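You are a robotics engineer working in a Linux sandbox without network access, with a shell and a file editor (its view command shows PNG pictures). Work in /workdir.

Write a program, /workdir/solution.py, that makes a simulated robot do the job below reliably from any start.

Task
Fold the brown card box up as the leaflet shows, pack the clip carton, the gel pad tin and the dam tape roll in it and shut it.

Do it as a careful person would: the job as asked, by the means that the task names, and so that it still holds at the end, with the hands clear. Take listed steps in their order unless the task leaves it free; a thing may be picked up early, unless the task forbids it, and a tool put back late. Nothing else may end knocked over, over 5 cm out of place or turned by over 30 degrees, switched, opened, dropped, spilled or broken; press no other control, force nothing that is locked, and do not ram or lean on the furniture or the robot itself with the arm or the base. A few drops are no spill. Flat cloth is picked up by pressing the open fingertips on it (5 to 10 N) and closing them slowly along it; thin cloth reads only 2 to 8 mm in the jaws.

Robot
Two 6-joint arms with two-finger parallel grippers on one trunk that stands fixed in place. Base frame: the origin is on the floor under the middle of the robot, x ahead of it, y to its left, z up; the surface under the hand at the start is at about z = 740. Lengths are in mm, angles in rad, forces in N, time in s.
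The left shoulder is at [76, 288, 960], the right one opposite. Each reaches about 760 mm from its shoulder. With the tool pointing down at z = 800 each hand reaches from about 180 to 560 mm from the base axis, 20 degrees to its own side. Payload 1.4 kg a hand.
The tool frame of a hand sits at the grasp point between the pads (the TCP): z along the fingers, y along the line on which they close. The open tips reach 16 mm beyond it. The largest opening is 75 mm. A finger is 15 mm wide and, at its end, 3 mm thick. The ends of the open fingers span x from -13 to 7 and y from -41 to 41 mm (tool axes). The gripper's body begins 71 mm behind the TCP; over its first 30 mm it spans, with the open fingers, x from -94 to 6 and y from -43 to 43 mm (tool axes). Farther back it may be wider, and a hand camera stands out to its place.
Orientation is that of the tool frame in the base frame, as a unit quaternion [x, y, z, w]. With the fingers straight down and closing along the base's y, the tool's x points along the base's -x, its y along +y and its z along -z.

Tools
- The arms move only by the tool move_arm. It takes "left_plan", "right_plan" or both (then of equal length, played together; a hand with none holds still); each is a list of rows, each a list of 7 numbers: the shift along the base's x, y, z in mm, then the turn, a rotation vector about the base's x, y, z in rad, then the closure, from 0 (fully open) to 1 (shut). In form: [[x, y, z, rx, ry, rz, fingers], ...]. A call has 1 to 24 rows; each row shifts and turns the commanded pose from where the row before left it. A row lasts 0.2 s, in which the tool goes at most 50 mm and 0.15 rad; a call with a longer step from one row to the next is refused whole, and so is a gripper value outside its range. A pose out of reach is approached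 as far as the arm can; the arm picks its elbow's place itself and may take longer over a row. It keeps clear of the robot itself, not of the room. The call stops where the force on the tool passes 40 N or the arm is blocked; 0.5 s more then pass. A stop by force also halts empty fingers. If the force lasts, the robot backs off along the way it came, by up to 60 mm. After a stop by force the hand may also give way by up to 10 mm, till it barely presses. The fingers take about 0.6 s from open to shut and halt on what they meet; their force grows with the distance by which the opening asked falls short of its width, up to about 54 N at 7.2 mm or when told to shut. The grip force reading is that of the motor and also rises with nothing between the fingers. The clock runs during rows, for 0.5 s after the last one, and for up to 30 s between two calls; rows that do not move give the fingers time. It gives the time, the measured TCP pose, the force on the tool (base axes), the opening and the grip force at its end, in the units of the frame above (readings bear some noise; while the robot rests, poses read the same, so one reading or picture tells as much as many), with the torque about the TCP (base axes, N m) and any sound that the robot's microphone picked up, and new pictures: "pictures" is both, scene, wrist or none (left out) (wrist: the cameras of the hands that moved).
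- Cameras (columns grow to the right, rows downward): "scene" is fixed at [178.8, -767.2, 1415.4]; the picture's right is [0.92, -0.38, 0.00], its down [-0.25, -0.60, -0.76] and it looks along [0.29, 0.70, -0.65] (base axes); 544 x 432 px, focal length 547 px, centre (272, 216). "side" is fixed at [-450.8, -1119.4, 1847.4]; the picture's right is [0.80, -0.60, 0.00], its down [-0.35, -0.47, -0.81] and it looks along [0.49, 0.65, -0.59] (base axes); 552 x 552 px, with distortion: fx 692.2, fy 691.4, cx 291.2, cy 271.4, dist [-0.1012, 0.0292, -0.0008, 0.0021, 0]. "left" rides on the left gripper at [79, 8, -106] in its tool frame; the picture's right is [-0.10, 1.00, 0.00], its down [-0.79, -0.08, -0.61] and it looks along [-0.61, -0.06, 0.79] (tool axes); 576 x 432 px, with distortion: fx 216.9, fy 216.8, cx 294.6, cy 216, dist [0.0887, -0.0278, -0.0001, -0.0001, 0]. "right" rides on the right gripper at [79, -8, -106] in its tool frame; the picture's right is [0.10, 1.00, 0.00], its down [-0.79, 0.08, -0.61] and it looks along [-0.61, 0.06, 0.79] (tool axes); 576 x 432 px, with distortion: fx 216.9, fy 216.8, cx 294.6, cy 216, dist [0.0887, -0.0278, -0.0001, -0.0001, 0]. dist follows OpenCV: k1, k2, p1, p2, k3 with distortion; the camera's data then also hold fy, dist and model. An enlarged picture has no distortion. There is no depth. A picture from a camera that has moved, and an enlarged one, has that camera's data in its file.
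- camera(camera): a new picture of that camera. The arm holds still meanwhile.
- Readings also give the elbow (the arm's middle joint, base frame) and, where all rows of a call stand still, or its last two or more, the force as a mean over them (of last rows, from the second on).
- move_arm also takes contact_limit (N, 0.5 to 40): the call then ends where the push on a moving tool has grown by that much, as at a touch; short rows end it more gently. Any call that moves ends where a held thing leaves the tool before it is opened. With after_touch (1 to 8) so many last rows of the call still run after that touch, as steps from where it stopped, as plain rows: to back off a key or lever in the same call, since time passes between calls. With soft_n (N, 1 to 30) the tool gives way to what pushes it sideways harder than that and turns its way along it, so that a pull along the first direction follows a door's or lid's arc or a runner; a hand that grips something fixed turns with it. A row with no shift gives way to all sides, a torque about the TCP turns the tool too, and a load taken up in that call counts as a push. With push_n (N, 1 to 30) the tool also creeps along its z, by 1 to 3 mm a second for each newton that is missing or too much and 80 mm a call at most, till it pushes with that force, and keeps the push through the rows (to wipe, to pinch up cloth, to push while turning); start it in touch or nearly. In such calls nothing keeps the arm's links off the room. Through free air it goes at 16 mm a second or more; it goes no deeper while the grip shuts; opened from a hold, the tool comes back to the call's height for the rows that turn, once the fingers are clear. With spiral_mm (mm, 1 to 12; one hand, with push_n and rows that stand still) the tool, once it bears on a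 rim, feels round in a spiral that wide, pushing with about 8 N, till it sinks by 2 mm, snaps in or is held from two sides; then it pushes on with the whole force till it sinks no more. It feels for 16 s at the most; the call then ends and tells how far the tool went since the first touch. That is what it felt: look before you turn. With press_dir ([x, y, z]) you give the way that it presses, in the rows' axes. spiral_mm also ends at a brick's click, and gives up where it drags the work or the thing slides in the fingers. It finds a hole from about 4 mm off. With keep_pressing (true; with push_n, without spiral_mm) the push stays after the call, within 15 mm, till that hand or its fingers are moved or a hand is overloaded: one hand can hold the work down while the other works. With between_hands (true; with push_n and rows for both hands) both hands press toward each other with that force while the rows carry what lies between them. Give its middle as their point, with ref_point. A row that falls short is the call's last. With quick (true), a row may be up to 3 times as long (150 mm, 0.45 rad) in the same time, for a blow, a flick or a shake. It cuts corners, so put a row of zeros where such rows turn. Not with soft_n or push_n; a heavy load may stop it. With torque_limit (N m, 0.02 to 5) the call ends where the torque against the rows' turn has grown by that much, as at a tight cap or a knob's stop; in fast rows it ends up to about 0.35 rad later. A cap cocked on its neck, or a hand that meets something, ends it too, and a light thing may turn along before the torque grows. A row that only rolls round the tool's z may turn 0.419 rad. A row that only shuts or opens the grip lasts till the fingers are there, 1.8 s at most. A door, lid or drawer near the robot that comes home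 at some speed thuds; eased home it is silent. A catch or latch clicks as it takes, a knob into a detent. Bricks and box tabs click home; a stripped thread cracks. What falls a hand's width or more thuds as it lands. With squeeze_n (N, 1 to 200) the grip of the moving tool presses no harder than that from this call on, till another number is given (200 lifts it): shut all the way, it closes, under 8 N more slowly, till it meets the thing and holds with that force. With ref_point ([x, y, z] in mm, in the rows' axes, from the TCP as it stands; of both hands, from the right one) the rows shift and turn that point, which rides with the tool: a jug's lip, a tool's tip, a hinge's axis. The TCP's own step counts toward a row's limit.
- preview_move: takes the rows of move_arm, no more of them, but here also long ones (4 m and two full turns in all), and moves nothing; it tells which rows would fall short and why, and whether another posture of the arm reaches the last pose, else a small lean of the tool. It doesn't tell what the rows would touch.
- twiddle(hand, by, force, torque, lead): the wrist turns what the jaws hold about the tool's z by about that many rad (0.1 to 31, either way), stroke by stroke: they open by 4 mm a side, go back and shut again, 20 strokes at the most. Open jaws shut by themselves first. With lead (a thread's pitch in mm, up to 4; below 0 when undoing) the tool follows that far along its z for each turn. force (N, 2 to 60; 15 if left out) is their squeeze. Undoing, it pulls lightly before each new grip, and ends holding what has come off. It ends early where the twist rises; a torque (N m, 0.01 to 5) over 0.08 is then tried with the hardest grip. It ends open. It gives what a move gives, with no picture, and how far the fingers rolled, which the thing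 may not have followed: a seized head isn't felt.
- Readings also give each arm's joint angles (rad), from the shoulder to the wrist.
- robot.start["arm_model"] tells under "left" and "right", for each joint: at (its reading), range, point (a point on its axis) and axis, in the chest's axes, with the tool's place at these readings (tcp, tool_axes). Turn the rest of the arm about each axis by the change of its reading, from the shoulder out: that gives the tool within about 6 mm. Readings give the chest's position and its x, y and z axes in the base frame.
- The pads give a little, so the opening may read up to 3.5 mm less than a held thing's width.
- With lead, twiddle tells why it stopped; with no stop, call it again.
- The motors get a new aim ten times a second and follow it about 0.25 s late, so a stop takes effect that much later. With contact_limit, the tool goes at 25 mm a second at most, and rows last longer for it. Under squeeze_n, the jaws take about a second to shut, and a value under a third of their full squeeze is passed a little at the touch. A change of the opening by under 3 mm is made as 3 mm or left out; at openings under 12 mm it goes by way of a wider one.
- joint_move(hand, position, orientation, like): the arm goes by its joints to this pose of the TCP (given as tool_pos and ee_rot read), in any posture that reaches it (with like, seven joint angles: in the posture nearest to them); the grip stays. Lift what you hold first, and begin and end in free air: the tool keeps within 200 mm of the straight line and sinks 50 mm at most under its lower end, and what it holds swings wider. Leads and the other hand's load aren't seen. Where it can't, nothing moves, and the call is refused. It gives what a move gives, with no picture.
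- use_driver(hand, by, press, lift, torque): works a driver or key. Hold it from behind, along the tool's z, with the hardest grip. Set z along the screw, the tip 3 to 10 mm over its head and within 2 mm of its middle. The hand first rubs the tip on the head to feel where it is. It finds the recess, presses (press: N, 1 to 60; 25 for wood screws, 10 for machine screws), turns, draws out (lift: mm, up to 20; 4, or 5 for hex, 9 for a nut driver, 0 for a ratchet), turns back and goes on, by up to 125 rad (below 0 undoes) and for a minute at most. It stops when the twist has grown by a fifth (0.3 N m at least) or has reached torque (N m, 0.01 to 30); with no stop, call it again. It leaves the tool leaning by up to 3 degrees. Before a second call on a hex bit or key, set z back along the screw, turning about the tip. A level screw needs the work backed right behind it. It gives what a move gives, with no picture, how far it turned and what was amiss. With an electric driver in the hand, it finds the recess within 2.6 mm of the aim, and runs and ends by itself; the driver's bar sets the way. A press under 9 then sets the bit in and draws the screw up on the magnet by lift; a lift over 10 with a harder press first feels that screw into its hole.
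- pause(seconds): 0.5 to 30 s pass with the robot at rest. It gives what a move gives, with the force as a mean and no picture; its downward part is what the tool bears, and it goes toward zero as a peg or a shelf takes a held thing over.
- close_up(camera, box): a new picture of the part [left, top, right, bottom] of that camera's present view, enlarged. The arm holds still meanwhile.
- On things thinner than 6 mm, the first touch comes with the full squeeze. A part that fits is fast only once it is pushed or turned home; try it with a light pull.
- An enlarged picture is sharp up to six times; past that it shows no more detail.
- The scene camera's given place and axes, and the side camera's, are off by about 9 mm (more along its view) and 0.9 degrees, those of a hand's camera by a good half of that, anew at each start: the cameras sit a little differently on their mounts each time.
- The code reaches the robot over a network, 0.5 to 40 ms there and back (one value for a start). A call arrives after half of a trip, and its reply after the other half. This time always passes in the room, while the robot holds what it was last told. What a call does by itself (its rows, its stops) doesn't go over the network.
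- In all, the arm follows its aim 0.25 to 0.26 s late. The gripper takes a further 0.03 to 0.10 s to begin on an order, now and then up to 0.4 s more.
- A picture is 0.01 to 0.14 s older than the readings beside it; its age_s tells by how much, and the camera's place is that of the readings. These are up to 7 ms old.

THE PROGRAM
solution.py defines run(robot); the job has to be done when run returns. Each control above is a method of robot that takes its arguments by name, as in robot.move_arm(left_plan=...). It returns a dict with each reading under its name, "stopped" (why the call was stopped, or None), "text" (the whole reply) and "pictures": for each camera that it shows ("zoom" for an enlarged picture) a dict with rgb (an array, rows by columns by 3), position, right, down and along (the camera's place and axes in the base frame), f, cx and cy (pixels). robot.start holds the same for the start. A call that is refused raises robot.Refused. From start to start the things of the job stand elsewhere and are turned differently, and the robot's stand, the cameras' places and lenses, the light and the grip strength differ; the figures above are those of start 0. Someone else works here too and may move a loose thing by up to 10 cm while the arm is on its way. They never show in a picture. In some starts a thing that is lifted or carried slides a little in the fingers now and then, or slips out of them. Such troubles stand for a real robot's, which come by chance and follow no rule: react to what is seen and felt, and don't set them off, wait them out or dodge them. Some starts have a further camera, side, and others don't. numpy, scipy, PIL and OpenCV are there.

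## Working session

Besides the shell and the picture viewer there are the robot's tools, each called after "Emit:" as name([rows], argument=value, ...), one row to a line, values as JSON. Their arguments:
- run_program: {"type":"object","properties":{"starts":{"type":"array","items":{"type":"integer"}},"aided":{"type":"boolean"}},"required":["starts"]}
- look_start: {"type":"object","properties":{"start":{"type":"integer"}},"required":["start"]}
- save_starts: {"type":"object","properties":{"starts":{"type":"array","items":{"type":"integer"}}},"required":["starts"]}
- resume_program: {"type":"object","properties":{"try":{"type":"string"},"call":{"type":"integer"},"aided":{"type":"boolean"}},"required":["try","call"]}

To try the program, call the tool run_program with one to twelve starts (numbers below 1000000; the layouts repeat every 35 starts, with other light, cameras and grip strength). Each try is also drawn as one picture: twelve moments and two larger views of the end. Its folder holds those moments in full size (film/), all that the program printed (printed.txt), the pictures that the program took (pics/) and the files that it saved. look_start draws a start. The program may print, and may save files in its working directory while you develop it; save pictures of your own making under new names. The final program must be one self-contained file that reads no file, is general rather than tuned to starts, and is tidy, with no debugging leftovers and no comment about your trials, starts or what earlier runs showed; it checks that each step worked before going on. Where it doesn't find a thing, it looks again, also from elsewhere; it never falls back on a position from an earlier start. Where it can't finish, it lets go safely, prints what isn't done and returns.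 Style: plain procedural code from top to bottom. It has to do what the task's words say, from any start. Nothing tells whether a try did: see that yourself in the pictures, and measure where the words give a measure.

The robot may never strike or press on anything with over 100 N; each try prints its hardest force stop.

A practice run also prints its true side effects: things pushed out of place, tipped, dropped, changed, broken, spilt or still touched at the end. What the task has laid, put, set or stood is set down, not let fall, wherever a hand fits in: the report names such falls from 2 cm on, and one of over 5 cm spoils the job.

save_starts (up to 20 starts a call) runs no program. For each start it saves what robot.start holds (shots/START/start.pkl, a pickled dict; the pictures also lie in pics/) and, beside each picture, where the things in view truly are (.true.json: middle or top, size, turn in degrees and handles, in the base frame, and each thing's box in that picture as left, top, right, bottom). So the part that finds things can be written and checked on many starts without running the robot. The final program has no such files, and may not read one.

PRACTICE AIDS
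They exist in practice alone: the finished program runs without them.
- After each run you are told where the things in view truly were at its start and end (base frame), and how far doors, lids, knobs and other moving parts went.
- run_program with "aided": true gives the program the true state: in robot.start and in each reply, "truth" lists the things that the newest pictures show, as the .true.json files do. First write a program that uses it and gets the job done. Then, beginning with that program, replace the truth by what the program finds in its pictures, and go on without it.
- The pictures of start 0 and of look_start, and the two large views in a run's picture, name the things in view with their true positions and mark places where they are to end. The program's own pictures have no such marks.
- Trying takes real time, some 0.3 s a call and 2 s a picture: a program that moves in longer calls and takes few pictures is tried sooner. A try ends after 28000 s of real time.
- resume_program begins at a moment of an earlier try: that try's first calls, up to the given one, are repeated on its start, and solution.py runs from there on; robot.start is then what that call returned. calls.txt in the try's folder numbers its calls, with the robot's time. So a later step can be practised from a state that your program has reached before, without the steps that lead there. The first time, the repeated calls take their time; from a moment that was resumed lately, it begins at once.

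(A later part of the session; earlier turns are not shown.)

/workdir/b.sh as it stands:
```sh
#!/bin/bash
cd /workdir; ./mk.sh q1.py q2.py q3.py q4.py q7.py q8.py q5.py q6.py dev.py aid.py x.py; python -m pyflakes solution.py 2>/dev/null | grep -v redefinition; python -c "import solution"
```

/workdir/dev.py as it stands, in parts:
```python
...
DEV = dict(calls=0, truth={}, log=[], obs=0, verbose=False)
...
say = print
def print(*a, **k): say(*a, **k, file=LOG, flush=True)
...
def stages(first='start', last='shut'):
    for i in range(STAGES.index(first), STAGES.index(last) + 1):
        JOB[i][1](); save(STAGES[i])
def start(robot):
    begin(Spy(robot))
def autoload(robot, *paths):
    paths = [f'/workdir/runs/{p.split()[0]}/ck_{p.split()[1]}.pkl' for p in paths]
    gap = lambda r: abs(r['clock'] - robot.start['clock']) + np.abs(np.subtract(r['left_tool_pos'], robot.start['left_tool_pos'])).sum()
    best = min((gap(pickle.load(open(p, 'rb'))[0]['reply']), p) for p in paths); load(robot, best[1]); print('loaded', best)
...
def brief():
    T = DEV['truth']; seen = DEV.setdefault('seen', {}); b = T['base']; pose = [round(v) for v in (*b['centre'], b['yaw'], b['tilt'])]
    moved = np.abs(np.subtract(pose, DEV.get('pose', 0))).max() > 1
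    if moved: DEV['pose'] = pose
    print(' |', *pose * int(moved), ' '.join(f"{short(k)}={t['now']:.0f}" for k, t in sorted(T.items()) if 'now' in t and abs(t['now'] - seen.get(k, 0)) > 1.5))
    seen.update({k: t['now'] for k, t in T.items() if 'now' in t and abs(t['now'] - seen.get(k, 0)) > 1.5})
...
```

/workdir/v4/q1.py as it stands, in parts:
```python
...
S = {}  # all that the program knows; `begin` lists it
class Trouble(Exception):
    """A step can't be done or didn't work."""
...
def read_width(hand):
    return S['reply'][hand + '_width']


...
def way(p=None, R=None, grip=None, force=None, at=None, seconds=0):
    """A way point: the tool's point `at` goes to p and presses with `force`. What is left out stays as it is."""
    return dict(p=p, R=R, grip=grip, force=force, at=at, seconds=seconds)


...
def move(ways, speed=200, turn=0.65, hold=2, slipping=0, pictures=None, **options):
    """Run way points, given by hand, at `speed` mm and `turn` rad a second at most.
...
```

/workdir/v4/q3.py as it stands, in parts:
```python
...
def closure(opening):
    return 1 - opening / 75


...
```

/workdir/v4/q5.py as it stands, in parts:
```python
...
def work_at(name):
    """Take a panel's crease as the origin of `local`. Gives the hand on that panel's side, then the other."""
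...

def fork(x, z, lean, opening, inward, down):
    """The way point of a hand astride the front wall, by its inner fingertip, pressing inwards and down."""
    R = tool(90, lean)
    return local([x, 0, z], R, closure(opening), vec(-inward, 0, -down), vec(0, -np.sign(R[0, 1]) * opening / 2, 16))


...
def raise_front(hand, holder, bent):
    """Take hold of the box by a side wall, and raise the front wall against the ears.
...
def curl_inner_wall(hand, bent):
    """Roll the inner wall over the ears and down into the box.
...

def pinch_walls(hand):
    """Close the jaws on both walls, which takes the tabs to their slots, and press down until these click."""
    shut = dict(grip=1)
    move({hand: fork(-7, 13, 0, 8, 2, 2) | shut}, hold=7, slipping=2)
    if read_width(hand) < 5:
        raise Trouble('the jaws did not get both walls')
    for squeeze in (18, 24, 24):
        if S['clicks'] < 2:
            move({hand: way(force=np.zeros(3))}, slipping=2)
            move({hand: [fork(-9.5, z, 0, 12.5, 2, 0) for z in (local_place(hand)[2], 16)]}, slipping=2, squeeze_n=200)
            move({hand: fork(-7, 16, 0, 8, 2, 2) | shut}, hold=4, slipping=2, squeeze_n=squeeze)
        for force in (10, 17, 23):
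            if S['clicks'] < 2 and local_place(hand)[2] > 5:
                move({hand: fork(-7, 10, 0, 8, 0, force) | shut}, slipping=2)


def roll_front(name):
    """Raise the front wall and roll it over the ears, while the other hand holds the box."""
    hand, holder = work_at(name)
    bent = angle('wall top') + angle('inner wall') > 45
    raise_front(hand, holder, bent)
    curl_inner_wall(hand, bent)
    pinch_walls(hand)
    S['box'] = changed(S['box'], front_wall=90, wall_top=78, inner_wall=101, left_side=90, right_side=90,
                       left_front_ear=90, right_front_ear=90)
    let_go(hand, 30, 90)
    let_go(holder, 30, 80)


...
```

```bash
cd /workdir; cat > x.py <<'E'
def run(robot):
    autoload(robot, '113_start286 244'); DEV['pics'] = 'none'
    hand, holder = work_at('front wall')
    raise_front(hand, holder, False); curl_inner_wall(hand, False)
    DEV['verbose'] = ('run',); shut = dict(grip=1)
    brief()
    move({hand: fork(-7, 13, 0, 8, 2, 2) | shut}, hold=7, slipping=2)
    for lean, x in ((6, -5), (12, -3), (18, -1)):
        move({hand: fork(x, 19, lean, 8, 0, 0) | shut}, hold=4, slipping=2)
    move({hand: fork(-7, 16, 0, 8, 2, 2) | shut}, hold=4, slipping=2)
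    for force in (10, 17, 23):
        if S['clicks'] < 2: move({hand: fork(-7, 10, 0, 8, 0, force) | shut}, slipping=2)
    say(open('log.txt').read()[-1800:])
E
./b.sh
```

```text
(no output)
```

Emit:
resume_program(try="113_start286", call=244, aided=true)

```text
start 286: the program ran to its end; ended at 764 s after 32 calls; force stops 0; side effects: kit box front is still touched; kit box inner is still touched; kit box left side is still touched; picture: runs/114_start286/film.png
truly, at the start (base frame, mm): brown card box middle [500.0, -35.0, 741.0], turned -135.0 degrees; clip carton middle [419.0, -306.0, 750.0], turned 60.0 degrees; brown card box inside top [501.0, -36.0, 743.0], turned -135.0 degrees; gel pad tin middle [429.0, -201.0, 749.0], turned -110.0 degrees; dam tape roll middle [456.0, 244.0, 749.0], turned -59.0 degrees; brown card box inner wall middle [395.0, 71.0, 741.0], turned to 0.0 degrees (shut 90.0, open 0.0); brown card box right front ear middle [354.0, -46.0, 741.0], turned to -0.0 degrees (shut 90.0, open 0.0); brown card box wall top middle [414.0, 51.0, 741.0], turned to -0.0 degrees (shut 90.0, open 0.0); brown card box front wall middle [434.0, 31.0, 741.0], turned to -0.0 degrees (shut 90.0, open 0.0); brown card box right side middle [421.0, -113.0, 741.0], turned to -0.0 degrees (shut 90.0, open 0.0); brown card box left front ear middle [512.0, 110.0, 741.0], turned to -0.0 degrees (shut 90.0, open 0.0); brown card box left side middle [579.0, 43.0, 741.0], turned to -0.0 degrees (shut 90.0, open 0.0); brown card box right back ear middle [487.0, -180.0, 741.0], turned to 0.0 degrees (shut 90.0, open 0.0); brown card box back wall middle [566.0, -102.0, 741.0], turned to -0.0 degrees (shut 90.0, open 0.0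); brown card box left back ear middle [644.0, -23.0, 741.0], turned to 0.0 degrees (shut 90.0, open 0.0)
truly, at the end (base frame, mm): brown card box middle [362.0, 1.0, 741.0], turned -2.0 degrees; clip carton middle [432.0, -408.0, 750.0], turned 60.0 degrees; brown card box inside top [362.0, 3.0, 743.0], turned -2.0 degrees; gel pad tin middle [327.0, -404.0, 749.0], turned -110.0 degrees; dam tape roll middle [434.0, 355.0, 749.0], turned -60.0 degrees; brown card box inner wall middle [360.0, -61.0, 768.0], turned to 107.3 degrees (shut 90.0, open 0.0); brown card box front wall middle [359.0, -68.0, 766.0], turned to 90.4 degrees (shut 90.0, open 0.0); brown card box wall top middle [359.0, -64.0, 791.0], turned to 72.9 degrees (shut 90.0, open 0.0); brown card box left side middle [276.0, 4.0, 766.0], turned to 90.4 degrees (shut 90.0, open 0.0); brown card box left back ear middle [306.0, 69.0, 766.0], turned to 91.0 degrees (shut 90.0, open 0.0); brown card box left front ear middle [302.0, -62.0, 766.0], turned to 89.9 degrees (shut 90.0, open 0.0); brown card box right front ear middle [417.0, -67.0, 767.0], turned to 89.9 degrees (shut 90.0, open 0.0); brown card box right side middle [449.0, -2.0, 766.0], turned to 88.5 degrees (shut 90.0, open 0.0); brown card box back wall middle [366.0, 95.0, 741.0], turned to 0.1 degrees (shut 90.0, open 0.0); brown card box right back ear middle [424.0, 65.0, 767.0], turned to 89.3 degrees (shut 90.0, open 0.0); brown card box left lid wing middle [269.0, 190.0, 742.0], turned to 0.4 degrees (shut 90.0, open 0.0)
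truly, parts that move: brown card box inner wall turns from 90 (shut) to 0 (open) degrees: 0 at the start, 0 to 120.2 on the way, 107.3 at the end; brown card box right front ear turns from 90 (shut) to 0 (open) degrees: -0 at the start, -8.5 to 152.2 on the way, 89.9 at the end; brown card box wall top turns from 90 (shut) to 0 (open) degrees: -0 at the start, -0.4 to 98.2 on the way, 72.9 at the end; brown card box front wall turns from 90 (shut) to 0 (open) degrees: -0 at the start, -1.5 to 90.8 on the way, 90.4 at the end; brown card box right side turns from 90 (shut) to 0 (open) degrees: -0 at the start, -0 to 138.7 on the way, 88.5 at the end; brown card box left front ear turns from 90 (shut) to 0 (open) degrees: -0 at the start, -10.2 to 153.6 on the way, 89.9 at the end; brown card box left side turns from 90 (shut) to 0 (open) degrees: -0 at the start, -0 to 139.5 on the way, 90.4 at the end; brown card box right back ear turns from 90 (shut) to 0 (open) degrees: 0 at the start, -8.5 to 151.1 on the way, 89.3 at the end
loaded (np.float64(0.3000000000000682), '/workdir/runs/113_start286/ck_244.pkl')
   1509 l -97 -88 44 e -1 2 -0 w2.1 F 0 0 1 | 359 4 759 -1 6 bw=2 lbe=91 lfe=91 ls=80 rbe=89 rfe=90 rs=83
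   1510 r 98 -1 11 e 4 -1 -2 w0.0 F 0 0 0 | 
   1513 l -93 -90 23 e 0 0 -2 w2.1 F 0 0 -14 | 361 4 742 -1 0 bw=0 fw=7 iw=3 ls=82 wt=4
   1514 r 23 -2 66 e 2 -2 1 w0.0 F -2 -0 0 | fw=69 iw=5 wt=6
   1515 l -94 -85 24 e -1 1 -2 w2.1 F 0 0 -14 | ls=91
   1516 r -5 3 71 e -5 3 7 w0.0 F -3 0 0 | fw=90
   1485 r -6 3 77 e -1 3 6 w17.9 F -3 0 -0 | iw=10 wt=12
   1485 r -13 3 75 e -1 3 5 w23.9 F -4 0 -5 | iw=13 lfe=94 rfe=92 wt=23
   1485 r -22 3 67 e -3 3 2 w31.5 F -3 0 -7 | lfe=96 rfe=95 wt=44
   1485 r -27 4 58 e -2 4 -1 w35.9 F -1 -0 -8 | rfe=98 wt=62
   1485 r -21 4 58 e -3 4 3 w39.1 F 1 0 -4 | fw=85 lfe=91 rfe=90 wt=66
   1485 r -20 4 49 e -2 4 1 w39.1 F 1 0 -5 | fw=81 rfe=89 rs=88 wt=87
   1485 r -20 4 46 e 0 4 7 w36.3 F 0 0 -5 | fw=80 rs=90 wt=94
   1485 r -18 3 44 e 4 3 16 w31.1 F -1 -0 -4 | iw=17 wt=91
   1485 r -20 3 23 e 1 3 5 w25.1 F -2 -0 -8 | fw=90 iw=49 wt=98
   1485 r -17 3 17 e 2 3 4 w21.9 F -2 -0 -7 | iw=59
 | 
   2245 r -7 3 18 e 0 3 5 w12.4 F -2 -0 -2 | 361 6 741 0 0 iw=102 wt=70
   2247 r -1 3 19 e 4 3 0 w9.2 F 0 0 0 | 362 3 742 -2 1 iw=110 rs=88
   2247 r 1 3 20 e 4 3 1 w11.3 F 0 0 0 | 363 0 743 -3 1 iw=114 wt=63
   2247 r 1 3 21 e 2 3 2 w14.0 F 0 0 0 | iw=120 wt=50
   2248 r -1 1 17 e 6 1 1 w8.5 F -2 -0 -2 | 362 1 741 -2 0 iw=108 wt=73
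   2250 r 0 2 17 e 7 2 7 w8.5 F 0 0 -10 | 
   2250 r 0 2 16 e 7 2 6 w8.5 F 0 0 -17 | 
   2250 r 1 0 13 e 8 0 3 w8.5 F 0 0 -23 |
```

```bash
cd /workdir; cat > x.py <<'E'
def run(robot):
    autoload(robot, '113_start286 244'); DEV['pics'] = 'none'
    hand, holder = work_at('front wall')
    raise_front(hand, holder, False); curl_inner_wall(hand, False)
    DEV['verbose'] = ('run',); shut = dict(grip=1)
    print('GO'); brief()
    move({hand: fork(-7, 13, 0, 8, 2, 2) | shut}, hold=7, slipping=2)
    for lean, x, z, inward, down in ((4, -6, 17, 1.5, 0), (8, -5, 17, 1.5, 0), (0, -7, 15, 1.5, 4), (-5, -7, 13, 1, 8), (-10, -7, 13, 1, 10), (-10, -7, 13, 1, 17)):
        if S['clicks'] < 2: move({hand: fork(x, z, lean, 8, inward, down) | shut}, hold=3, slipping=2)
    say(open('log.txt').read().split('GO')[1])
E
./b.sh
```

```text
(no output)
```

Emit:
resume_program(try="113_start286", call=244, aided=true)

```text
start 286: the program crashed; ended at 756 s after 26 calls; force stops 0; side effects: kit box front is still touched; kit box inner is still touched; kit box left side is still touched; picture: runs/115_start286/film.png
truly, at the start (base frame, mm): brown card box middle [500.0, -35.0, 741.0], turned -135.0 degrees; clip carton middle [419.0, -306.0, 750.0], turned 60.0 degrees; brown card box inside top [501.0, -36.0, 743.0], turned -135.0 degrees; gel pad tin middle [429.0, -201.0, 749.0], turned -110.0 degrees; dam tape roll middle [456.0, 244.0, 749.0], turned -59.0 degrees; brown card box inner wall middle [395.0, 71.0, 741.0], turned to 0.0 degrees (shut 90.0, open 0.0); brown card box right front ear middle [354.0, -46.0, 741.0], turned to -0.0 degrees (shut 90.0, open 0.0); brown card box wall top middle [414.0, 51.0, 741.0], turned to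 -0.0 degrees (shut 90.0, open 0.0); brown card box front wall middle [434.0, 31.0, 741.0], turned to -0.0 degrees (shut 90.0, open 0.0); brown card box right side middle [421.0, -113.0, 741.0], turned to -0.0 degrees (shut 90.0, open 0.0); brown card box left front ear middle [512.0, 110.0, 741.0], turned to -0.0 degrees (shut 90.0, open 0.0); brown card box left side middle [579.0, 43.0, 741.0], turned to -0.0 degrees (shut 90.0, open 0.0); brown card box right back ear middle [487.0, -180.0, 741.0], turned to 0.0 degrees (shut 90.0, open 0.0); brown card box back wall middle [566.0, -102.0, 741.0], turned to -0.0 degrees (shut 90.0, open 0.0); brown card box left back ear middle [644.0, -23.0, 741.0], turned to 0.0 degrees (shut 90.0, open 0.0)
truly, at the end (base frame, mm): brown card box middle [360.0, 6.0, 741.0], turned -1.0 degrees; clip carton middle [432.0, -408.0, 750.0], turned 60.0 degrees; brown card box inside top [360.0, 8.0, 743.0], turned -1.0 degrees; gel pad tin middle [327.0, -404.0, 749.0], turned -110.0 degrees; dam tape roll middle [434.0, 355.0, 749.0], turned -60.0 degrees; brown card box inner wall middle [360.0, -48.0, 768.0], turned to 65.1 degrees (shut 90.0, open 0.0); brown card box front wall middle [360.0, -63.0, 766.0], turned to 89.2 degrees (shut 90.0, open 0.0); brown card box wall top middle [360.0, -60.0, 790.0], turned to 94.3 degrees (shut 90.0, open 0.0); brown card box left side middle [274.0, 7.0, 766.0], turned to 90.3 degrees (shut 90.0, open 0.0); brown card box left back ear middle [302.0, 72.0, 766.0], turned to 91.0 degrees (shut 90.0, open 0.0); brown card box left front ear middle [303.0, -59.0, 766.0], turned to 89.6 degrees (shut 90.0, open 0.0); brown card box right front ear middle [417.0, -60.0, 766.0], turned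 to 89.6 degrees (shut 90.0, open 0.0); brown card box right side middle [447.0, 6.0, 766.0], turned to 89.7 degrees (shut 90.0, open 0.0); brown card box back wall middle [361.0, 100.0, 742.0], turned to 0.1 degrees (shut 90.0, open 0.0); brown card box right back ear middle [420.0, 72.0, 766.0], turned to 89.3 degrees (shut 90.0, open 0.0); brown card box left lid wing middle [262.0, 193.0, 742.0], turned to 0.4 degrees (shut 90.0, open 0.0)
truly, parts that move: brown card box inner wall turns from 90 (shut) to 0 (open) degrees: 0 at the start, 0 to 69.7 on the way, 65.1 at the end; brown card box right front ear turns from 90 (shut) to 0 (open) degrees: -0 at the start, -0 to 98.2 on the way, 89.6 at the end; brown card box wall top turns from 90 (shut) to 0 (open) degrees: -0 at the start, -0.3 to 98.3 on the way, 94.3 at the end; brown card box front wall turns from 90 (shut) to 0 (open) degrees: -0 at the start, -0 to 90.7 on the way, 89.2 at the end; brown card box right side turns from 90 (shut) to 0 (open) degrees: -0 at the start, -0 to 90.1 on the way, 89.7 at the end; brown card box left front ear turns from 90 (shut) to 0 (open) degrees: -0 at the start, -0 to 95.5 on the way, 89.6 at the end; brown card box left side turns from 90 (shut) to 0 (open) degrees: -0 at the start, -0 to 90.8 on the way, 90.3 at the end; brown card box right back ear turns from 90 (shut) to 0 (open) degrees: 0 at the start, 0 to 89.5 on the way, 89.3 at the end
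Traceback (most recent call last):
  File "solution.py", line 2242, in run
    raise_front(hand, holder, False); curl_inner_wall(hand, False)
                                      ~~~~~~~~~~~~~~~^^^^^^^^^^^^^
  File "solution.py", line 1535, in curl_inner_wall
    press_along(hand, [(-22, 28, 14, 29, 1, 3.5), (-21, 18, 10, 25, 2, 3.5), (-19, 13, 0, 21, 2.5, 3)], (0, 0.3))
    ~~~~~~~~~~~^^^^^^^^^^^^^^^^^^^^^^^^^^^^^^^^^^^^^^^^^^^^^^^^^^^^^^^^^^^^^^^^^^^^^^^^^^^^^^^^^^^^^^^^^^^^^^^^^^
  File "solution.py", line 1485, in press_along
    move({hand: fork(x, z, lean, opening, *(push + extra))}, speed=30, slipping=2)
    ~~~~^^^^^^^^^^^^^^^^^^^^^^^^^^^^^^^^^^^^^^^^^^^^^^^^^^^^^^^^^^^^^^^^^^^^^^^^^^
  File "solution.py", line 2176, in move
    _move(ways, pictures=DEV.get('pics', 'wrist'), **kw); r = S['reply']; A = S.get('axes', np.eye(3))
    ~~~~~^^^^^^^^^^^^^^^^^^^^^^^^^^^^^^^^^^^^^^^^^^^^^^^
  File "solution.py", line 303, in move
    return move(kept | ways, speed=speed, turn=turn, hold=hold, slipping=slipping - 1, **options)
  File "solution.py", line 2179, in move
    else: _move(ways, **kw)
          ~~~~~^^^^^^^^^^^^
  File "solution.py", line 303, in move
    return move(kept | ways, speed=speed, turn=turn, hold=hold, slipping=slipping - 1, **options)
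  File "solution.py", line 2179, in move
    else: _move(ways, **kw)
          ~~~~~^^^^^^^^^^^^
  File "solution.py", line 304, in move
    raise Trouble(f'a move was cut short ({reply["stopped"] or "out of reach"})')
<run_path>.Trouble: a move was cut short (stopped in row 5 (right hand): the held thing left the tool; the commanded pose is now the measured one)
```

```bash
cd /workdir; grep -n "slipping" q*.py | grep -v "^q1" | cut -c1-60 | wc -l; sed -i 's/slipping=2/slipping=5/g' q5.py x.py; ./b.sh; tail -12 runs/115_start286/log.txt | cut -c1-130
```

```text
6
   1485 r -6 2 78 e -1 2 7 w17.9 F -3 0 -0 | iw=10 wt=12
   1485 r -13 2 75 e -1 2 5 w23.9 F -4 -0 -5 | iw=13 lfe=94 rfe=92 wt=23
   1485 r -22 3 67 e -3 3 2 w31.5 F -3 -0 -7 | lfe=96 rfe=95 wt=43
   1485 r -27 3 59 e -2 3 -0 w35.0 F -1 -0 -8 | rfe=98 wt=60
   1485 r -21 4 58 e -4 4 3 w39.3 F 1 0 -4 | fw=86 lfe=91 rfe=92 wt=66
   1485 r -20 3 49 e -1 3 1 w39.3 F 1 0 -4 | fw=81 rfe=89 rs=88 wt=87
   1485 r -19 3 46 e 1 3 7 w36.3 F 0 0 -5 | fw=79 rs=90 wt=94
   1485 r -18 3 45 e 4 3 17 w30.6 F -1 -0 -4 | iw=16 wt=91
   1485 r -20 3 22 e 1 3 4 w23.7 F -2 -0 -8 | fw=90 iw=52 wt=98
   STOP 268 press_along:1485 stopped in row 4 (right hand): the held thing left the tool; the commanded pose is now the measured o
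   STOP 269 press_along:1485 stopped in row 5 (right hand): the held thing left the tool; the commanded pose is now the measured o
   STOP 270 press_along:1485 stopped in row 5 (right hand): the held thing left the tool; the commanded pose is now the measured o
```

Emit:
resume_program(try="113_start286", call=244, aided=true)

```text
start 286: the program ran to its end; ended at 763 s after 31 calls; force stops 0; side effects: kit box front is still touched; kit box inner is still touched; kit box left side is still touched; picture: runs/116_start286/film.png
truly, at the start (base frame, mm): brown card box middle [500.0, -35.0, 741.0], turned -135.0 degrees; clip carton middle [419.0, -306.0, 750.0], turned 60.0 degrees; brown card box inside top [501.0, -36.0, 743.0], turned -135.0 degrees; gel pad tin middle [429.0, -201.0, 749.0], turned -110.0 degrees; dam tape roll middle [456.0, 244.0, 749.0], turned -59.0 degrees; brown card box inner wall middle [395.0, 71.0, 741.0], turned to 0.0 degrees (shut 90.0, open 0.0); brown card box right front ear middle [354.0, -46.0, 741.0], turned to -0.0 degrees (shut 90.0, open 0.0); brown card box wall top middle [414.0, 51.0, 741.0], turned to -0.0 degrees (shut 90.0, open 0.0); brown card box front wall middle [434.0, 31.0, 741.0], turned to -0.0 degrees (shut 90.0, open 0.0); brown card box right side middle [421.0, -113.0, 741.0], turned to -0.0 degrees (shut 90.0, open 0.0); brown card box left front ear middle [512.0, 110.0, 741.0], turned to -0.0 degrees (shut 90.0, open 0.0); brown card box left side middle [579.0, 43.0, 741.0], turned to -0.0 degrees (shut 90.0, open 0.0); brown card box right back ear middle [487.0, -180.0, 741.0], turned to 0.0 degrees (shut 90.0, open 0.0); brown card box back wall middle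 [566.0, -102.0, 741.0], turned to -0.0 degrees (shut 90.0, open 0.0); brown card box left back ear middle [644.0, -23.0, 741.0], turned to 0.0 degrees (shut 90.0, open 0.0)
truly, at the end (base frame, mm): brown card box middle [362.0, 7.0, 741.0], turned 0.0 degrees; clip carton middle [432.0, -408.0, 750.0], turned 60.0 degrees; brown card box inside top [362.0, 9.0, 743.0], turned 0.0 degrees; gel pad tin middle [327.0, -404.0, 749.0], turned -110.0 degrees; dam tape roll middle [434.0, 355.0, 749.0], turned -60.0 degrees; brown card box inner wall middle [362.0, -55.0, 767.0], turned to 99.6 degrees (shut 90.0, open 0.0); brown card box front wall middle [362.0, -61.0, 766.0], turned to 90.6 degrees (shut 90.0, open 0.0); brown card box wall top middle [362.0, -58.0, 791.0], turned to 80.9 degrees (shut 90.0, open 0.0); brown card box left side middle [275.0, 8.0, 766.0], turned to 88.7 degrees (shut 90.0, open 0.0); brown card box left back ear middle [303.0, 73.0, 766.0], turned to 91.0 degrees (shut 90.0, open 0.0); brown card box right front ear middle [420.0, -58.0, 767.0], turned to 90.0 degrees (shut 90.0, open 0.0); brown card box left front ear middle [304.0, -58.0, 767.0], turned to 90.0 degrees (shut 90.0, open 0.0); brown card box right side middle [449.0, 7.0, 766.0], turned to 88.8 degrees (shut 90.0, open 0.0); brown card box back wall middle [363.0, 101.0, 741.0], turned to 0.2 degrees (shut 90.0, open 0.0); brown card box right back ear middle [422.0, 73.0, 766.0], turned to 89.3 degrees (shut 90.0, open 0.0); brown card box left lid wing middle [263.0, 193.0, 742.0], turned to 0.4 degrees (shut 90.0, open 0.0)
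truly, parts that move: brown card box inner wall turns from 90 (shut) to 0 (open) degrees: 0 at the start, 0 to 112.9 on the way, 99.6 at the end; brown card box right front ear turns from 90 (shut) to 0 (open) degrees: -0 at the start, -0 to 97 on the way, 90 at the end; brown card box wall top turns from 90 (shut) to 0 (open) degrees: -0 at the start, -0.3 to 98.4 on the way, 80.9 at the end; brown card box front wall turns from 90 (shut) to 0 (open) degrees: -0 at the start, -0 to 90.7 on the way, 90.6 at the end; brown card box right side turns from 90 (shut) to 0 (open) degrees: -0 at the start, -0 to 90.1 on the way, 88.8 at the end; brown card box left front ear turns from 90 (shut) to 0 (open) degrees: -0 at the start, -0 to 95.4 on the way, 90 at the end; brown card box left side turns from 90 (shut) to 0 (open) degrees: -0 at the start, -0 to 91.3 on the way, 88.7 at the end; brown card box right back ear turns from 90 (shut) to 0 (open) degrees: 0 at the start, 0 to 89.5 on the way, 89.3 at the end

 | 
   2245 r -8 3 19 e -1 3 6 w13.6 F -2 -0 -2 | iw=98 wt=72
   2247 r -4 3 20 e 2 3 3 w9.0 F -1 -0 0 | iw=110 wt=70
   2247 r -1 3 21 e 4 3 4 w9.7 F -1 -0 0 | 360 3 743 -2 1 iw=113 wt=67
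   2247 r -3 2 18 e 4 2 3 w8.5 F -1 -0 -4 | 360 3 741 -2 0 iw=107 ls=88 wt=73
   2247 r -4 4 17 e 3 4 4 w9.2 F -1 -0 -8 | 361 5 741 -1 0 iw=104 wt=76
   SOUND 275 run:2247 heard: click, click
   2247 r -6 6 17 e 1 6 4 w10.8 F -1 -0 -10 | 362 7 741 0 0 iw=100 wt=81
```

```bash
cd /workdir; python - <<'E'
s=open('q5.py').read()
a=s.index('def pinch_walls'); b=s.index('def roll_front')
new='''def pinch_walls(hand):
    """Close the jaws on both walls and rock them.

    Leaning out lifts the tabs over the base to their slots, and leaning in pushes them down there until they click."""
    shut = dict(grip=1)
    move({hand: fork(-7, 13, 0, 8, 2, 2) | shut}, hold=7, slipping=SLIPS)
    if read_width(hand) < 5:
        raise Trouble('the jaws did not get both walls')
    for lean, down in (5, 0), (0, 4), (-6, 8), (-12, 10), (0, 4), (9, 0), (0, 4), (-8, 10), (-16, 14):
        if S['clicks'] < 2:
            move({hand: fork(-7, 17 - down / 2, lean, 8, 1.5, down) | shut}, hold=3, slipping=SLIPS)
    move({hand: [way(force=np.zeros(3), grip=closure(14), seconds=0.6), fork(-10, 18, 0, 14, 0, 0)]}, slipping=SLIPS)


'''
s=s[:a]+new+s[b:]
s=s.replace("speed=30, slipping=5)","speed=30, slipping=SLIPS)")
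i=s.index('def fork(')
print(s[i-200:i])
s=s[:i].rstrip('\n')+"\n\nSLIPS = 5  # how often the springy inner wall may snap away from the fingers in one move\n\n\n"+s[i:]
open('q5.py','w').write(s)
E
grep -n "slipping" q5.py | cut -c1-140; cat > x.py <<'E'
def run(robot):
    start(robot); stages('start', 'ears'); DEV['pics'] = 'none'; DEV['verbose'] = ('pinch_walls',); print('GO'); stages('front', 'front')
E
./b.sh
```

```text
p, 94, 5)[1:]]}, turn=0.6)
    S['box'] = changed(box, **{name: 90})
    let_go(hand, 24, 50)
    lift_off(holder)


# ---------------------------------------------------------------- the front wall


275:        move({hand: fork(x, z, lean, opening, *(push + extra))}, speed=30, slipping=SLIPS)
335:    move({hand: fork(-7, 13, 0, 8, 2, 2) | shut}, hold=7, slipping=SLIPS)
340:            move({hand: fork(-7, 17 - down / 2, lean, 8, 1.5, down) | shut}, hold=3, slipping=SLIPS)
341:    move({hand: [way(force=np.zeros(3), grip=closure(14), seconds=0.6), fork(-10, 18, 0, 14, 0, 0)]}, slipping=SLIPS)
```

Emit:
run_program(starts=[23,25,231,286,303,295,84,82,32,219,308,114], aided=true)

```text
start 23: the program ran to its end; ended at 787 s after 294 calls; force stops 0; side effects: none; picture: runs/117_start23/film.png
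truly, at the start (base frame, mm): brown card box middle [411.0, -127.0, 741.0], turned -58.0 degrees; clip carton middle [415.0, -370.0, 750.0], turned 102.0 degrees; brown card box inside top [413.0, -126.0, 743.0], turned -58.0 degrees; gel pad tin middle [290.0, -376.0, 749.0], turned -58.0 degrees; dam tape roll middle [544.0, 166.0, 749.0], turned -60.0 degrees; brown card box left side middle [353.0, -32.0, 741.0], turned to 0.0 degrees (shut 90.0, open 0.0); brown card box left front ear middle [272.0, -82.0, 741.0], turned to -0.0 degrees (shut 90.0, open 0.0); brown card box inner wall middle [284.0, -205.0, 741.0], turned to -0.0 degrees (shut 90.0, open 0.0); brown card box wall top middle [308.0, -191.0, 741.0], turned to -0.0 degrees (shut 90.0, open 0.0); brown card box front wall middle [331.0, -176.0, 741.0], turned to -0.0 degrees (shut 90.0, open 0.0); brown card box right front ear middle [389.0, -271.0, 741.0], turned to -0.0 degrees (shut 90.0, open 0.0); brown card box left back ear middle [432.0, 17.0, 741.0], turned to 0.0 degrees (shut 90.0, open 0.0); brown card box right side middle [470.0, -221.0, 741.0], turned to 0.0 degrees (shut 90.0, open 0.0); brown card box back wall middle [491.0, -78.0, 741.0], turned to -0.0 degrees (shut 90.0, open 0.0); brown card box left lid wing middle [516.0, 56.0, 741.0], turned to 0.0 degrees (shut 90.0, open 0.0); brown card box right back ear middle [549.0, -172.0, 741.0], turned to 0.0 degrees (shut 90.0, open 0.0)
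truly, at the end (base frame, mm): brown card box middle [368.0, 7.0, 742.0], turned 0.0 degrees; clip carton middle [408.0, -404.0, 750.0], turned 105.0 degrees; brown card box inside top [368.0, 9.0, 743.0], turned 0.0 degrees; gel pad tin middle [304.0, -405.0, 749.0], turned -59.0 degrees; dam tape roll middle [441.0, 352.0, 749.0], turned -61.0 degrees; brown card box lid flap middle [367.0, 274.0, 742.0], turned to 0.1 degrees (shut 90.0, open 0.0); brown card box wall top middle [369.0, -59.0, 791.0], turned to 90.4 degrees (shut 90.0, open 0.0); brown card box front wall middle [369.0, -62.0, 766.0], turned to 89.4 degrees (shut 90.0, open 0.0); brown card box left front ear middle [312.0, -59.0, 765.0], turned to 89.6 degrees (shut 90.0, open 0.0); brown card box inner wall middle [369.0, -55.0, 766.0], turned to 88.7 degrees (shut 90.0, open 0.0); brown card box lid middle [368.0, 190.0, 742.0], turned to -0.0 degrees (shut 90.0, open 0.0); brown card box left lid wing middle [267.0, 192.0, 742.0], turned to 0.2 degrees (shut 90.0, open 0.0); brown card box right front ear middle [426.0, -58.0, 766.0], turned to 89.6 degrees (shut 90.0, open 0.0); brown card box right lid wing middle [468.0, 193.0, 742.0], turned to 0.4 degrees (shut 90.0, open 0.0); brown card box left side middle [282.0, 7.0, 766.0], turned to 91.5 degrees (shut 90.0, open 0.0); brown card box back wall middle [368.0, 101.0, 742.0], turned to -0.0 degrees (shut 90.0, open 0.0)
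truly, parts that move: brown card box left side turns from 90 (shut) to 0 (open) degrees: 0 at the start, 0 to 138.7 on the way, 91.5 at the end; brown card box left front ear turns from 90 (shut) to 0 (open) degrees: -0 at the start, -8.6 to 153.4 on the way, 89.6 at the end; brown card box inner wall turns from 90 (shut) to 0 (open) degrees: -0 at the start, -0 to 104.7 on the way, 88.7 at the end; brown card box wall top turns from 90 (shut) to 0 (open) degrees: -0 at the start, -0.1 to 98.2 on the way, 90.4 at the end; brown card box front wall turns from 90 (shut) to 0 (open) degrees: -0 at the start, -2.2 to 90.9 on the way, 89.4 at the end; brown card box right front ear turns from 90 (shut) to 0 (open) degrees: -0 at the start, -12.8 to 153.8 on the way, 89.6 at the end; brown card box left back ear turns from 90 (shut) to 0 (open) degrees: 0 at the start, -8.6 to 153.7 on the way, 90.8 at the end; brown card box right side turns from 90 (shut) to 0 (open) degrees: 0 at the start, -0.1 to 140.7 on the way, 89.2 at the end

start 25: the program ran to its end; ended at 794 s after 296 calls; force stops 0; side effects: none; picture: runs/117_start25/film.png
truly, at the start (base frame, mm): brown card box middle [453.0, 79.0, 741.0], turned -91.0 degrees; clip carton middle [514.0, -116.0, 750.0], turned 159.0 degrees; brown card box inside top [455.0, 79.0, 743.0], turned -91.0 degrees; gel pad tin middle [287.0, -126.0, 749.0], turned -49.0 degrees; dam tape roll middle [333.0, 297.0, 749.0], turned 163.0 degrees; brown card box left front ear middle [360.0, 192.0, 741.0], turned to -0.0 degrees (shut 90.0, open 0.0); brown card box front wall middle [359.0, 81.0, 741.0], turned to -0.0 degrees (shut 90.0, open 0.0); brown card box wall top middle [331.0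, 81.0, 741.0], turned to -0.0 degrees (shut 90.0, open 0.0); brown card box left side middle [455.0, 190.0, 741.0], turned to -0.0 degrees (shut 90.0, open 0.0); brown card box inner wall middle [304.0, 82.0, 741.0], turned to 0.0 degrees (shut 90.0, open 0.0); brown card box left back ear middle [548.0, 188.0, 741.0], turned to 0.0 degrees (shut 90.0, open 0.0); brown card box right front ear middle [356.0, -30.0, 741.0], turned to -0.0 degrees (shut 90.0, open 0.0); brown card box back wall middle [547.0, 77.0, 741.0], turned to -0.0 degrees (shut 90.0, open 0.0); brown card box right side middle [451.0, -32.0, 741.0], turned to -0.0 degrees (shut 90.0, open 0.0); brown card box right back ear middle [544.0, -34.0, 741.0], turned to 0.0 degrees (shut 90.0, open 0.0); brown card box left lid wing middle [640.0, 176.0, 741.0], turned to 0.0 degrees (shut 90.0, open 0.0)
truly, at the end (base frame, mm): brown card box middle [359.0, 6.0, 742.0], turned 0.0 degrees; clip carton middle [437.0, -409.0, 750.0], turned 165.0 degrees; brown card box inside top [359.0, 8.0, 743.0], turned 0.0 degrees; gel pad tin middle [332.0, -407.0, 749.0], turned -49.0 degrees; dam tape roll middle [404.0, 350.0, 749.0], turned 164.0 degrees; brown card box lid flap middle [357.0, 272.0, 742.0], turned to 0.5 degrees (shut 90.0, open 0.0); brown card box wall top middle [359.0, -60.0, 791.0], turned to 89.6 degrees (shut 90.0, open 0.0); brown card box front wall middle [359.0, -63.0, 766.0], turned to 89.4 degrees (shut 90.0, open 0.0); brown card box left front ear middle [302.0, -60.0, 766.0], turned to 89.6 degrees (shut 90.0, open 0.0); brown card box inner wall middle [359.0, -56.0, 766.0], turned to 89.6 degrees (shut 90.0, open 0.0); brown card box lid middle [358.0, 188.0, 742.0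], turned to -0.0 degrees (shut 90.0, open 0.0); brown card box left lid wing middle [258.0, 191.0, 742.0], turned to 0.3 degrees (shut 90.0, open 0.0); brown card box right front ear middle [417.0, -60.0, 766.0], turned to 89.6 degrees (shut 90.0, open 0.0); brown card box right lid wing middle [458.0, 192.0, 742.0], turned to 0.4 degrees (shut 90.0, open 0.0); brown card box left side middle [272.0, 6.0, 766.0], turned to 90.3 degrees (shut 90.0, open 0.0); brown card box back wall middle [358.0, 100.0, 742.0], turned to -0.1 degrees (shut 90.0, open 0.0)
truly, parts that move: brown card box left front ear turns from 90 (shut) to 0 (open) degrees: -0 at the start, -9.1 to 153.8 on the way, 89.6 at the end; brown card box front wall turns from 90 (shut) to 0 (open) degrees: -0 at the start, -0.5 to 90.9 on the way, 89.4 at the end; brown card box wall top turns from 90 (shut) to 0 (open) degrees: -0 at the start, -0.4 to 98.4 on the way, 89.6 at the end; brown card box left side turns from 90 (shut) to 0 (open) degrees: -0 at the start, -0 to 138.9 on the way, 90.3 at the end; brown card box inner wall turns from 90 (shut) to 0 (open) degrees: 0 at the start, 0 to 110.3 on the way, 89.6 at the end; brown card box left back ear turns from 90 (shut) to 0 (open) degrees: 0 at the start, -9.1 to 154.3 on the way, 91.3 at the end; brown card box right front ear turns from 90 (shut) to 0 (open) degrees: -0 at the start, -10.5 to 153.9 on the way, 89.6 at the end; brown card box back wall turns from 90 (shut) to 0 (open) degrees: -0 at the start, -1.4 to 1.9 on the way, -0.1 at the end

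start 231: the program ran to its end; ended at 763 s after 276 calls; force stops 0; side effects: none; picture: runs/117_start231/film.png
truly, at the start (base frame, mm): brown card box middle [439.0, -103.0, 741.0], turned -85.0 degrees; clip carton middle [464.0, -298.0, 750.0], turned -149.0 degrees; brown card box inside top [440.0, -103.0, 743.0], turned -85.0 degrees; gel pad tin middle [451.0, -403.0, 749.0], turned 82.0 degrees; dam tape roll middle [440.0, 94.0, 749.0], turned 75.0 degrees; brown card box left front ear middle [335.0, 0.0, 741.0], turned to -0.0 degrees (shut 90.0, open 0.0); brown card box inner wall middle [290.0, -115.0, 741.0], turned to -0.0 degrees (shut 90.0, open 0.0); brown card box wall top middle [317.0, -113.0, 741.0], turned to -0.0 degrees (shut 90.0, open 0.0); brown card box left side middle [430.0, 8.0, 741.0], turned to 0.0 degrees (shut 90.0, open 0.0); brown card box right front ear middle [353.0, -221.0, 741.0], turned to -0.0 degrees (shut 90.0, open 0.0); brown card box front wall middle [345.0, -110.0, 741.0], turned to -0.0 degrees (shut 90.0, open 0.0); brown card box right side middle [448.0, -214.0, 741.0], turned to 0.0 degrees (shut 90.0, open 0.0); brown card box left back ear middle [522.0, 15.0, 741.0], turned to 0.0 degrees (shut 90.0, open 0.0); brown card box right back ear middle [540.0, -206.0, 741.0], turned to 0.0 degrees (shut 90.0, open 0.0); brown card box back wall middle [532.0, -95.0, 741.0], turned to -0.0 degrees (shut 90.0, open 0.0); brown card box left lid wing middle [615.0, 12.0, 741.0], turned to 0.0 degrees (shut 90.0, open 0.0)
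truly, at the end (base frame, mm): brown card box middle [364.0, 4.0, 742.0], turned 0.0 degrees; clip carton middle [401.0, -497.0, 750.0], turned -151.0 degrees; brown card box inside top [364.0, 6.0, 743.0], turned 0.0 degrees; gel pad tin middle [451.0, -403.0, 749.0], turned 82.0 degrees; dam tape roll middle [404.0, 344.0, 749.0], turned 74.0 degrees; brown card box lid flap middle [364.0, 270.0, 742.0], turned to 0.4 degrees (shut 90.0, open 0.0); brown card box wall top middle [365.0, -62.0, 791.0], turned to 89.8 degrees (shut 90.0, open 0.0); brown card box front wall middle [365.0, -65.0, 766.0], turned to 89.4 degrees (shut 90.0, open 0.0); brown card box left front ear middle [308.0, -62.0, 766.0], turned to 89.6 degrees (shut 90.0, open 0.0); brown card box inner wall middle [365.0, -58.0, 766.0], turned to 89.4 degrees (shut 90.0, open 0.0); brown card box lid middle [364.0, 186.0, 742.0], turned to -0.1 degrees (shut 90.0, open 0.0); brown card box left lid wing middle [264.0, 189.0, 742.0], turned to 0.4 degrees (shut 90.0, open 0.0); brown card box right front ear middle [422.0, -62.0, 766.0], turned to 89.6 degrees (shut 90.0, open 0.0); brown card box right lid wing middle [465.0, 189.0, 742.0], turned to 0.6 degrees (shut 90.0, open 0.0); brown card box left side middle [278.0, 4.0, 766.0], turned to 90.7 degrees (shut 90.0, open 0.0); brown card box back wall middle [364.0, 98.0, 742.0], turned to -0.1 degrees (shut 90.0, open 0.0)
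truly, parts that move: brown card box left front ear turns from 90 (shut) to 0 (open) degrees: -0 at the start, -10.3 to 153.4 on the way, 89.6 at the end; brown card box inner wall turns from 90 (shut) to 0 (open) degrees: -0 at the start, -0 to 108.6 on the way, 89.4 at the end; brown card box wall top turns from 90 (shut) to 0 (open) degrees: -0 at the start, -0.5 to 98.3 on the way, 89.8 at the end; brown card box left side turns from 90 (shut) to 0 (open) degrees: 0 at the start, 0 to 139.5 on the way, 90.7 at the end; brown card box right front ear turns from 90 (shut) to 0 (open) degrees: -0 at the start, -10.4 to 154.2 on the way, 89.6 at the end; brown card box front wall turns from 90 (shut) to 0 (open) degrees: -0 at the start, -1.9 to 91 on the way, 89.4 at the end; brown card box right side turns from 90 (shut) to 0 (open) degrees: 0 at the start, 0 to 139.6 on the way, 89.2 at the end; brown card box left back ear turns from 90 (shut) to 0 (open) degrees: 0 at the start, -10.3 to 154.2 on the way, 91.1 at the end

start 286: the program ran to its end; ended at 845 s after 310 calls; force stops 1, the hardest at 40 N; side effects: none; picture: runs/117_start286/film.png
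truly, at the start (base frame, mm): brown card box middle [500.0, -35.0, 741.0], turned -135.0 degrees; clip carton middle [419.0, -306.0, 750.0], turned 60.0 degrees; brown card box inside top [501.0, -36.0, 743.0], turned -135.0 degrees; gel pad tin middle [429.0, -201.0, 749.0], turned -110.0 degrees; dam tape roll middle [456.0, 244.0, 749.0], turned -59.0 degrees; brown card box inner wall middle [395.0, 71.0, 741.0], turned to 0.0 degrees (shut 90.0, open 0.0); brown card box right front ear middle [354.0, -46.0, 741.0], turned to -0.0 degrees (shut 90.0, open 0.0); brown card box wall top middle [414.0, 51.0, 741.0], turned to -0.0 degrees (shut 90.0, open 0.0); brown card box front wall middle [434.0, 31.0, 741.0], turned to -0.0 degrees (shut 90.0, open 0.0); brown card box right side middle [421.0, -113.0, 741.0], turned to -0.0 degrees (shut 90.0, open 0.0); brown card box left front ear middle [512.0, 110.0, 741.0], turned to -0.0 degrees (shut 90.0, open 0.0); brown card box left side middle [579.0, 43.0, 741.0], turned to -0.0 degrees (shut 90.0, open 0.0); brown card box right back ear middle [487.0, -180.0, 741.0], turned to 0.0 degrees (shut 90.0, open 0.0); brown card box back wall middle [566.0, -102.0, 741.0], turned to -0.0 degrees (shut 90.0, open 0.0); brown card box left back ear middle [644.0, -23.0, 741.0], turned to 0.0 degrees (shut 90.0, open 0.0)
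truly, at the end (base frame, mm): brown card box middle [354.0, 4.0, 741.0], turned 0.0 degrees; clip carton middle [432.0, -408.0, 750.0], turned 60.0 degrees; brown card box inside top [354.0, 6.0, 743.0], turned 0.0 degrees; gel pad tin middle [330.0, -406.0, 749.0], turned -109.0 degrees; dam tape roll middle [437.0, 353.0, 749.0], turned -59.0 degrees; brown card box lid flap middle [353.0, 270.0, 742.0], turned to 0.3 degrees (shut 90.0, open 0.0); brown card box wall top middle [354.0, -62.0, 791.0], turned to 89.6 degrees (shut 90.0, open 0.0); brown card box front wall middle [354.0, -65.0, 766.0], turned to 89.4 degrees (shut 90.0, open 0.0); brown card box left front ear middle [297.0, -62.0, 765.0], turned to 89.6 degrees (shut 90.0, open 0.0); brown card box inner wall middle [354.0, -58.0, 766.0], turned to 89.6 degrees (shut 90.0, open 0.0); brown card box lid middle [354.0, 186.0, 741.0], turned to -0.0 degrees (shut 90.0, open 0.0); brown card box left lid wing middle [253.0, 189.0, 742.0], turned to 0.5 degrees (shut 90.0, open 0.0); brown card box right front ear middle [411.0, -62.0, 766.0], turned to 89.6 degrees (shut 90.0, open 0.0); brown card box right lid wing middle [454.0, 189.0, 742.0], turned to 0.5 degrees (shut 90.0, open 0.0); brown card box left side middle [268.0, 4.0, 766.0], turned to 91.5 degrees (shut 90.0, open 0.0); brown card box back wall middle [354.0, 98.0, 741.0], turned to 0.0 degrees (shut 90.0, open 0.0)
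truly, parts that move: brown card box inner wall turns from 90 (shut) to 0 (open) degrees: 0 at the start, 0 to 108.9 on the way, 89.6 at the end; brown card box right front ear turns from 90 (shut) to 0 (open) degrees: -0 at the start, -10 to 154 on the way, 89.6 at the end; brown card box wall top turns from 90 (shut) to 0 (open) degrees: -0 at the start, -0.5 to 98.3 on the way, 89.6 at the end; brown card box front wall turns from 90 (shut) to 0 (open) degrees: -0 at the start, -1.6 to 90.9 on the way, 89.4 at the end; brown card box right side turns from 90 (shut) to 0 (open) degrees: -0 at the start, -0 to 139.4 on the way, 89.2 at the end; brown card box left front ear turns from 90 (shut) to 0 (open) degrees: -0 at the start, -11.2 to 153.9 on the way, 89.6 at the end; brown card box left side turns from 90 (shut) to 0 (open) degrees: -0 at the start, -0 to 139.9 on the way, 91.5 at the end; brown card box right back ear turns from 90 (shut) to 0 (open) degrees: 0 at the start, -10 to 151.2 on the way, 89.4 at the end

start 303: the program ran to its end; ended at 782 s after 293 calls; force stops 0; side effects: none; picture: runs/117_start303/film.png
truly, at the start (base frame, mm): brown card box middle [411.0, -127.0, 741.0], turned -58.0 degrees; clip carton middle [415.0, -370.0, 750.0], turned 102.0 degrees; brown card box inside top [413.0, -126.0, 743.0], turned -58.0 degrees; gel pad tin middle [290.0, -376.0, 749.0], turned -58.0 degrees; dam tape roll middle [544.0, 166.0, 749.0], turned -60.0 degrees; brown card box left side middle [353.0, -32.0, 741.0], turned to 0.0 degrees (shut 90.0, open 0.0); brown card box right front ear middle [389.0, -271.0, 741.0], turned to -0.0 degrees (shut 90.0, open 0.0); brown card box inner wall middle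 [284.0, -205.0, 741.0], turned to -0.0 degrees (shut 90.0, open 0.0); brown card box left front ear middle [272.0, -82.0, 741.0], turned to -0.0 degrees (shut 90.0, open 0.0); brown card box wall top middle [308.0, -191.0, 741.0], turned to -0.0 degrees (shut 90.0, open 0.0); brown card box front wall middle [331.0, -176.0, 741.0], turned to -0.0 degrees (shut 90.0, open 0.0); brown card box left back ear middle [432.0, 17.0, 741.0], turned to 0.0 degrees (shut 90.0, open 0.0); brown card box right side middle [470.0, -221.0, 741.0], turned to 0.0 degrees (shut 90.0, open 0.0); brown card box left lid wing middle [516.0, 56.0, 741.0], turned to 0.0 degrees (shut 90.0, open 0.0); brown card box back wall middle [491.0, -78.0, 741.0], turned to -0.0 degrees (shut 90.0, open 0.0); brown card box right back ear middle [549.0, -172.0, 741.0], turned to 0.0 degrees (shut 90.0, open 0.0)
truly, at the end (base frame, mm): brown card box middle [360.0, 11.0, 742.0], turned -1.0 degrees; clip carton middle [411.0, -405.0, 750.0], turned 106.0 degrees; brown card box inside top [360.0, 12.0, 743.0], turned -1.0 degrees; gel pad tin middle [304.0, -405.0, 749.0], turned -59.0 degrees; dam tape roll middle [447.0, 352.0, 749.0], turned -60.0 degrees; brown card box lid flap middle [362.0, 277.0, 742.0], turned to 0.1 degrees (shut 90.0, open 0.0); brown card box wall top middle [359.0, -55.0, 791.0], turned to 89.9 degrees (shut 90.0, open 0.0); brown card box front wall middle [359.0, -59.0, 766.0], turned to 89.4 degrees (shut 90.0, open 0.0); brown card box left front ear middle [302.0, -55.0, 766.0], turned to 89.6 degrees (shut 90.0, open 0.0); brown card box inner wall middle [359.0, -52.0, 766.0], turned to 89.3 degrees (shut 90.0, open 0.0); brown card box lid middle [361.0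, 193.0, 742.0], turned to 0.1 degrees (shut 90.0, open 0.0); brown card box left lid wing middle [261.0, 197.0, 742.0], turned to 0.2 degrees (shut 90.0, open 0.0); brown card box right front ear middle [416.0, -56.0, 766.0], turned to 89.6 degrees (shut 90.0, open 0.0); brown card box right lid wing middle [462.0, 195.0, 742.0], turned to 0.4 degrees (shut 90.0, open 0.0); brown card box left side middle [273.0, 11.0, 766.0], turned to 90.3 degrees (shut 90.0, open 0.0); brown card box back wall middle [360.0, 104.0, 742.0], turned to -0.1 degrees (shut 90.0, open 0.0)
truly, parts that move: brown card box left side turns from 90 (shut) to 0 (open) degrees: 0 at the start, 0 to 140 on the way, 90.3 at the end; brown card box right front ear turns from 90 (shut) to 0 (open) degrees: -0 at the start, -11.1 to 154.2 on the way, 89.6 at the end; brown card box inner wall turns from 90 (shut) to 0 (open) degrees: -0 at the start, -0 to 111.3 on the way, 89.3 at the end; brown card box left front ear turns from 90 (shut) to 0 (open) degrees: -0 at the start, -11.2 to 153.8 on the way, 89.6 at the end; brown card box wall top turns from 90 (shut) to 0 (open) degrees: -0 at the start, -0.4 to 98.3 on the way, 89.9 at the end; brown card box front wall turns from 90 (shut) to 0 (open) degrees: -0 at the start, -1.8 to 90.8 on the way, 89.4 at the end; brown card box left back ear turns from 90 (shut) to 0 (open) degrees: 0 at the start, -11.2 to 153.9 on the way, 91 at the end; brown card box right side turns from 90 (shut) to 0 (open) degrees: 0 at the start, -0.1 to 139.9 on the way, 89.2 at the end

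start 295: the program ran to its end; ended at 754 s after 271 calls; force stops 0; side effects: none; picture: runs/117_start295/film.png
truly, at the start (base frame, mm): brown card box middle [396.0, 35.0, 741.0], turned -13.0 degrees; clip carton middle [259.0, -199.0, 750.0], turned -35.0 degrees; brown card box inside top [396.0, 37.0, 743.0], turned -13.0 degrees; gel pad tin middle [375.0, -267.0, 749.0], turned 139.0 degrees; dam tape roll middle [257.0, 340.0, 749.0], turned -87.0 degrees; brown card box left back ear middle [309.0, 151.0, 741.0], turned to 0.0 degrees (shut 90.0, open 0.0); brown card box left side middle [287.0, 61.0, 741.0], turned to -0.0 degrees (shut 90.0, open 0.0); brown card box back wall middle [417.0, 127.0, 741.0], turned to -0.0 degrees (shut 90.0, open 0.0); brown card box left lid wing middle [340.0, 239.0, 741.0], turned to 0.0 degrees (shut 90.0, open 0.0); brown card box inner wall middle [362.0, -110.0, 741.0], turned to 0.0 degrees (shut 90.0, open 0.0); brown card box wall top middle [368.0, -83.0, 741.0], turned to -0.0 degrees (shut 90.0, open 0.0); brown card box left front ear middle [266.0, -32.0, 741.0], turned to -0.0 degrees (shut 90.0, open 0.0); brown card box front wall middle [374.0, -56.0, 741.0], turned to -0.0 degrees (shut 90.0, open 0.0); brown card box lid middle [437.0, 213.0, 741.0], turned to -0.0 degrees (shut 90.0, open 0.0); brown card box right back ear middle [525.0, 101.0, 741.0], turned to 0.0 degrees (shut 90.0, open 0.0); brown card box right front ear middle [482.0, -83.0, 741.0], turned to -0.0 degrees (shut 90.0, open 0.0)
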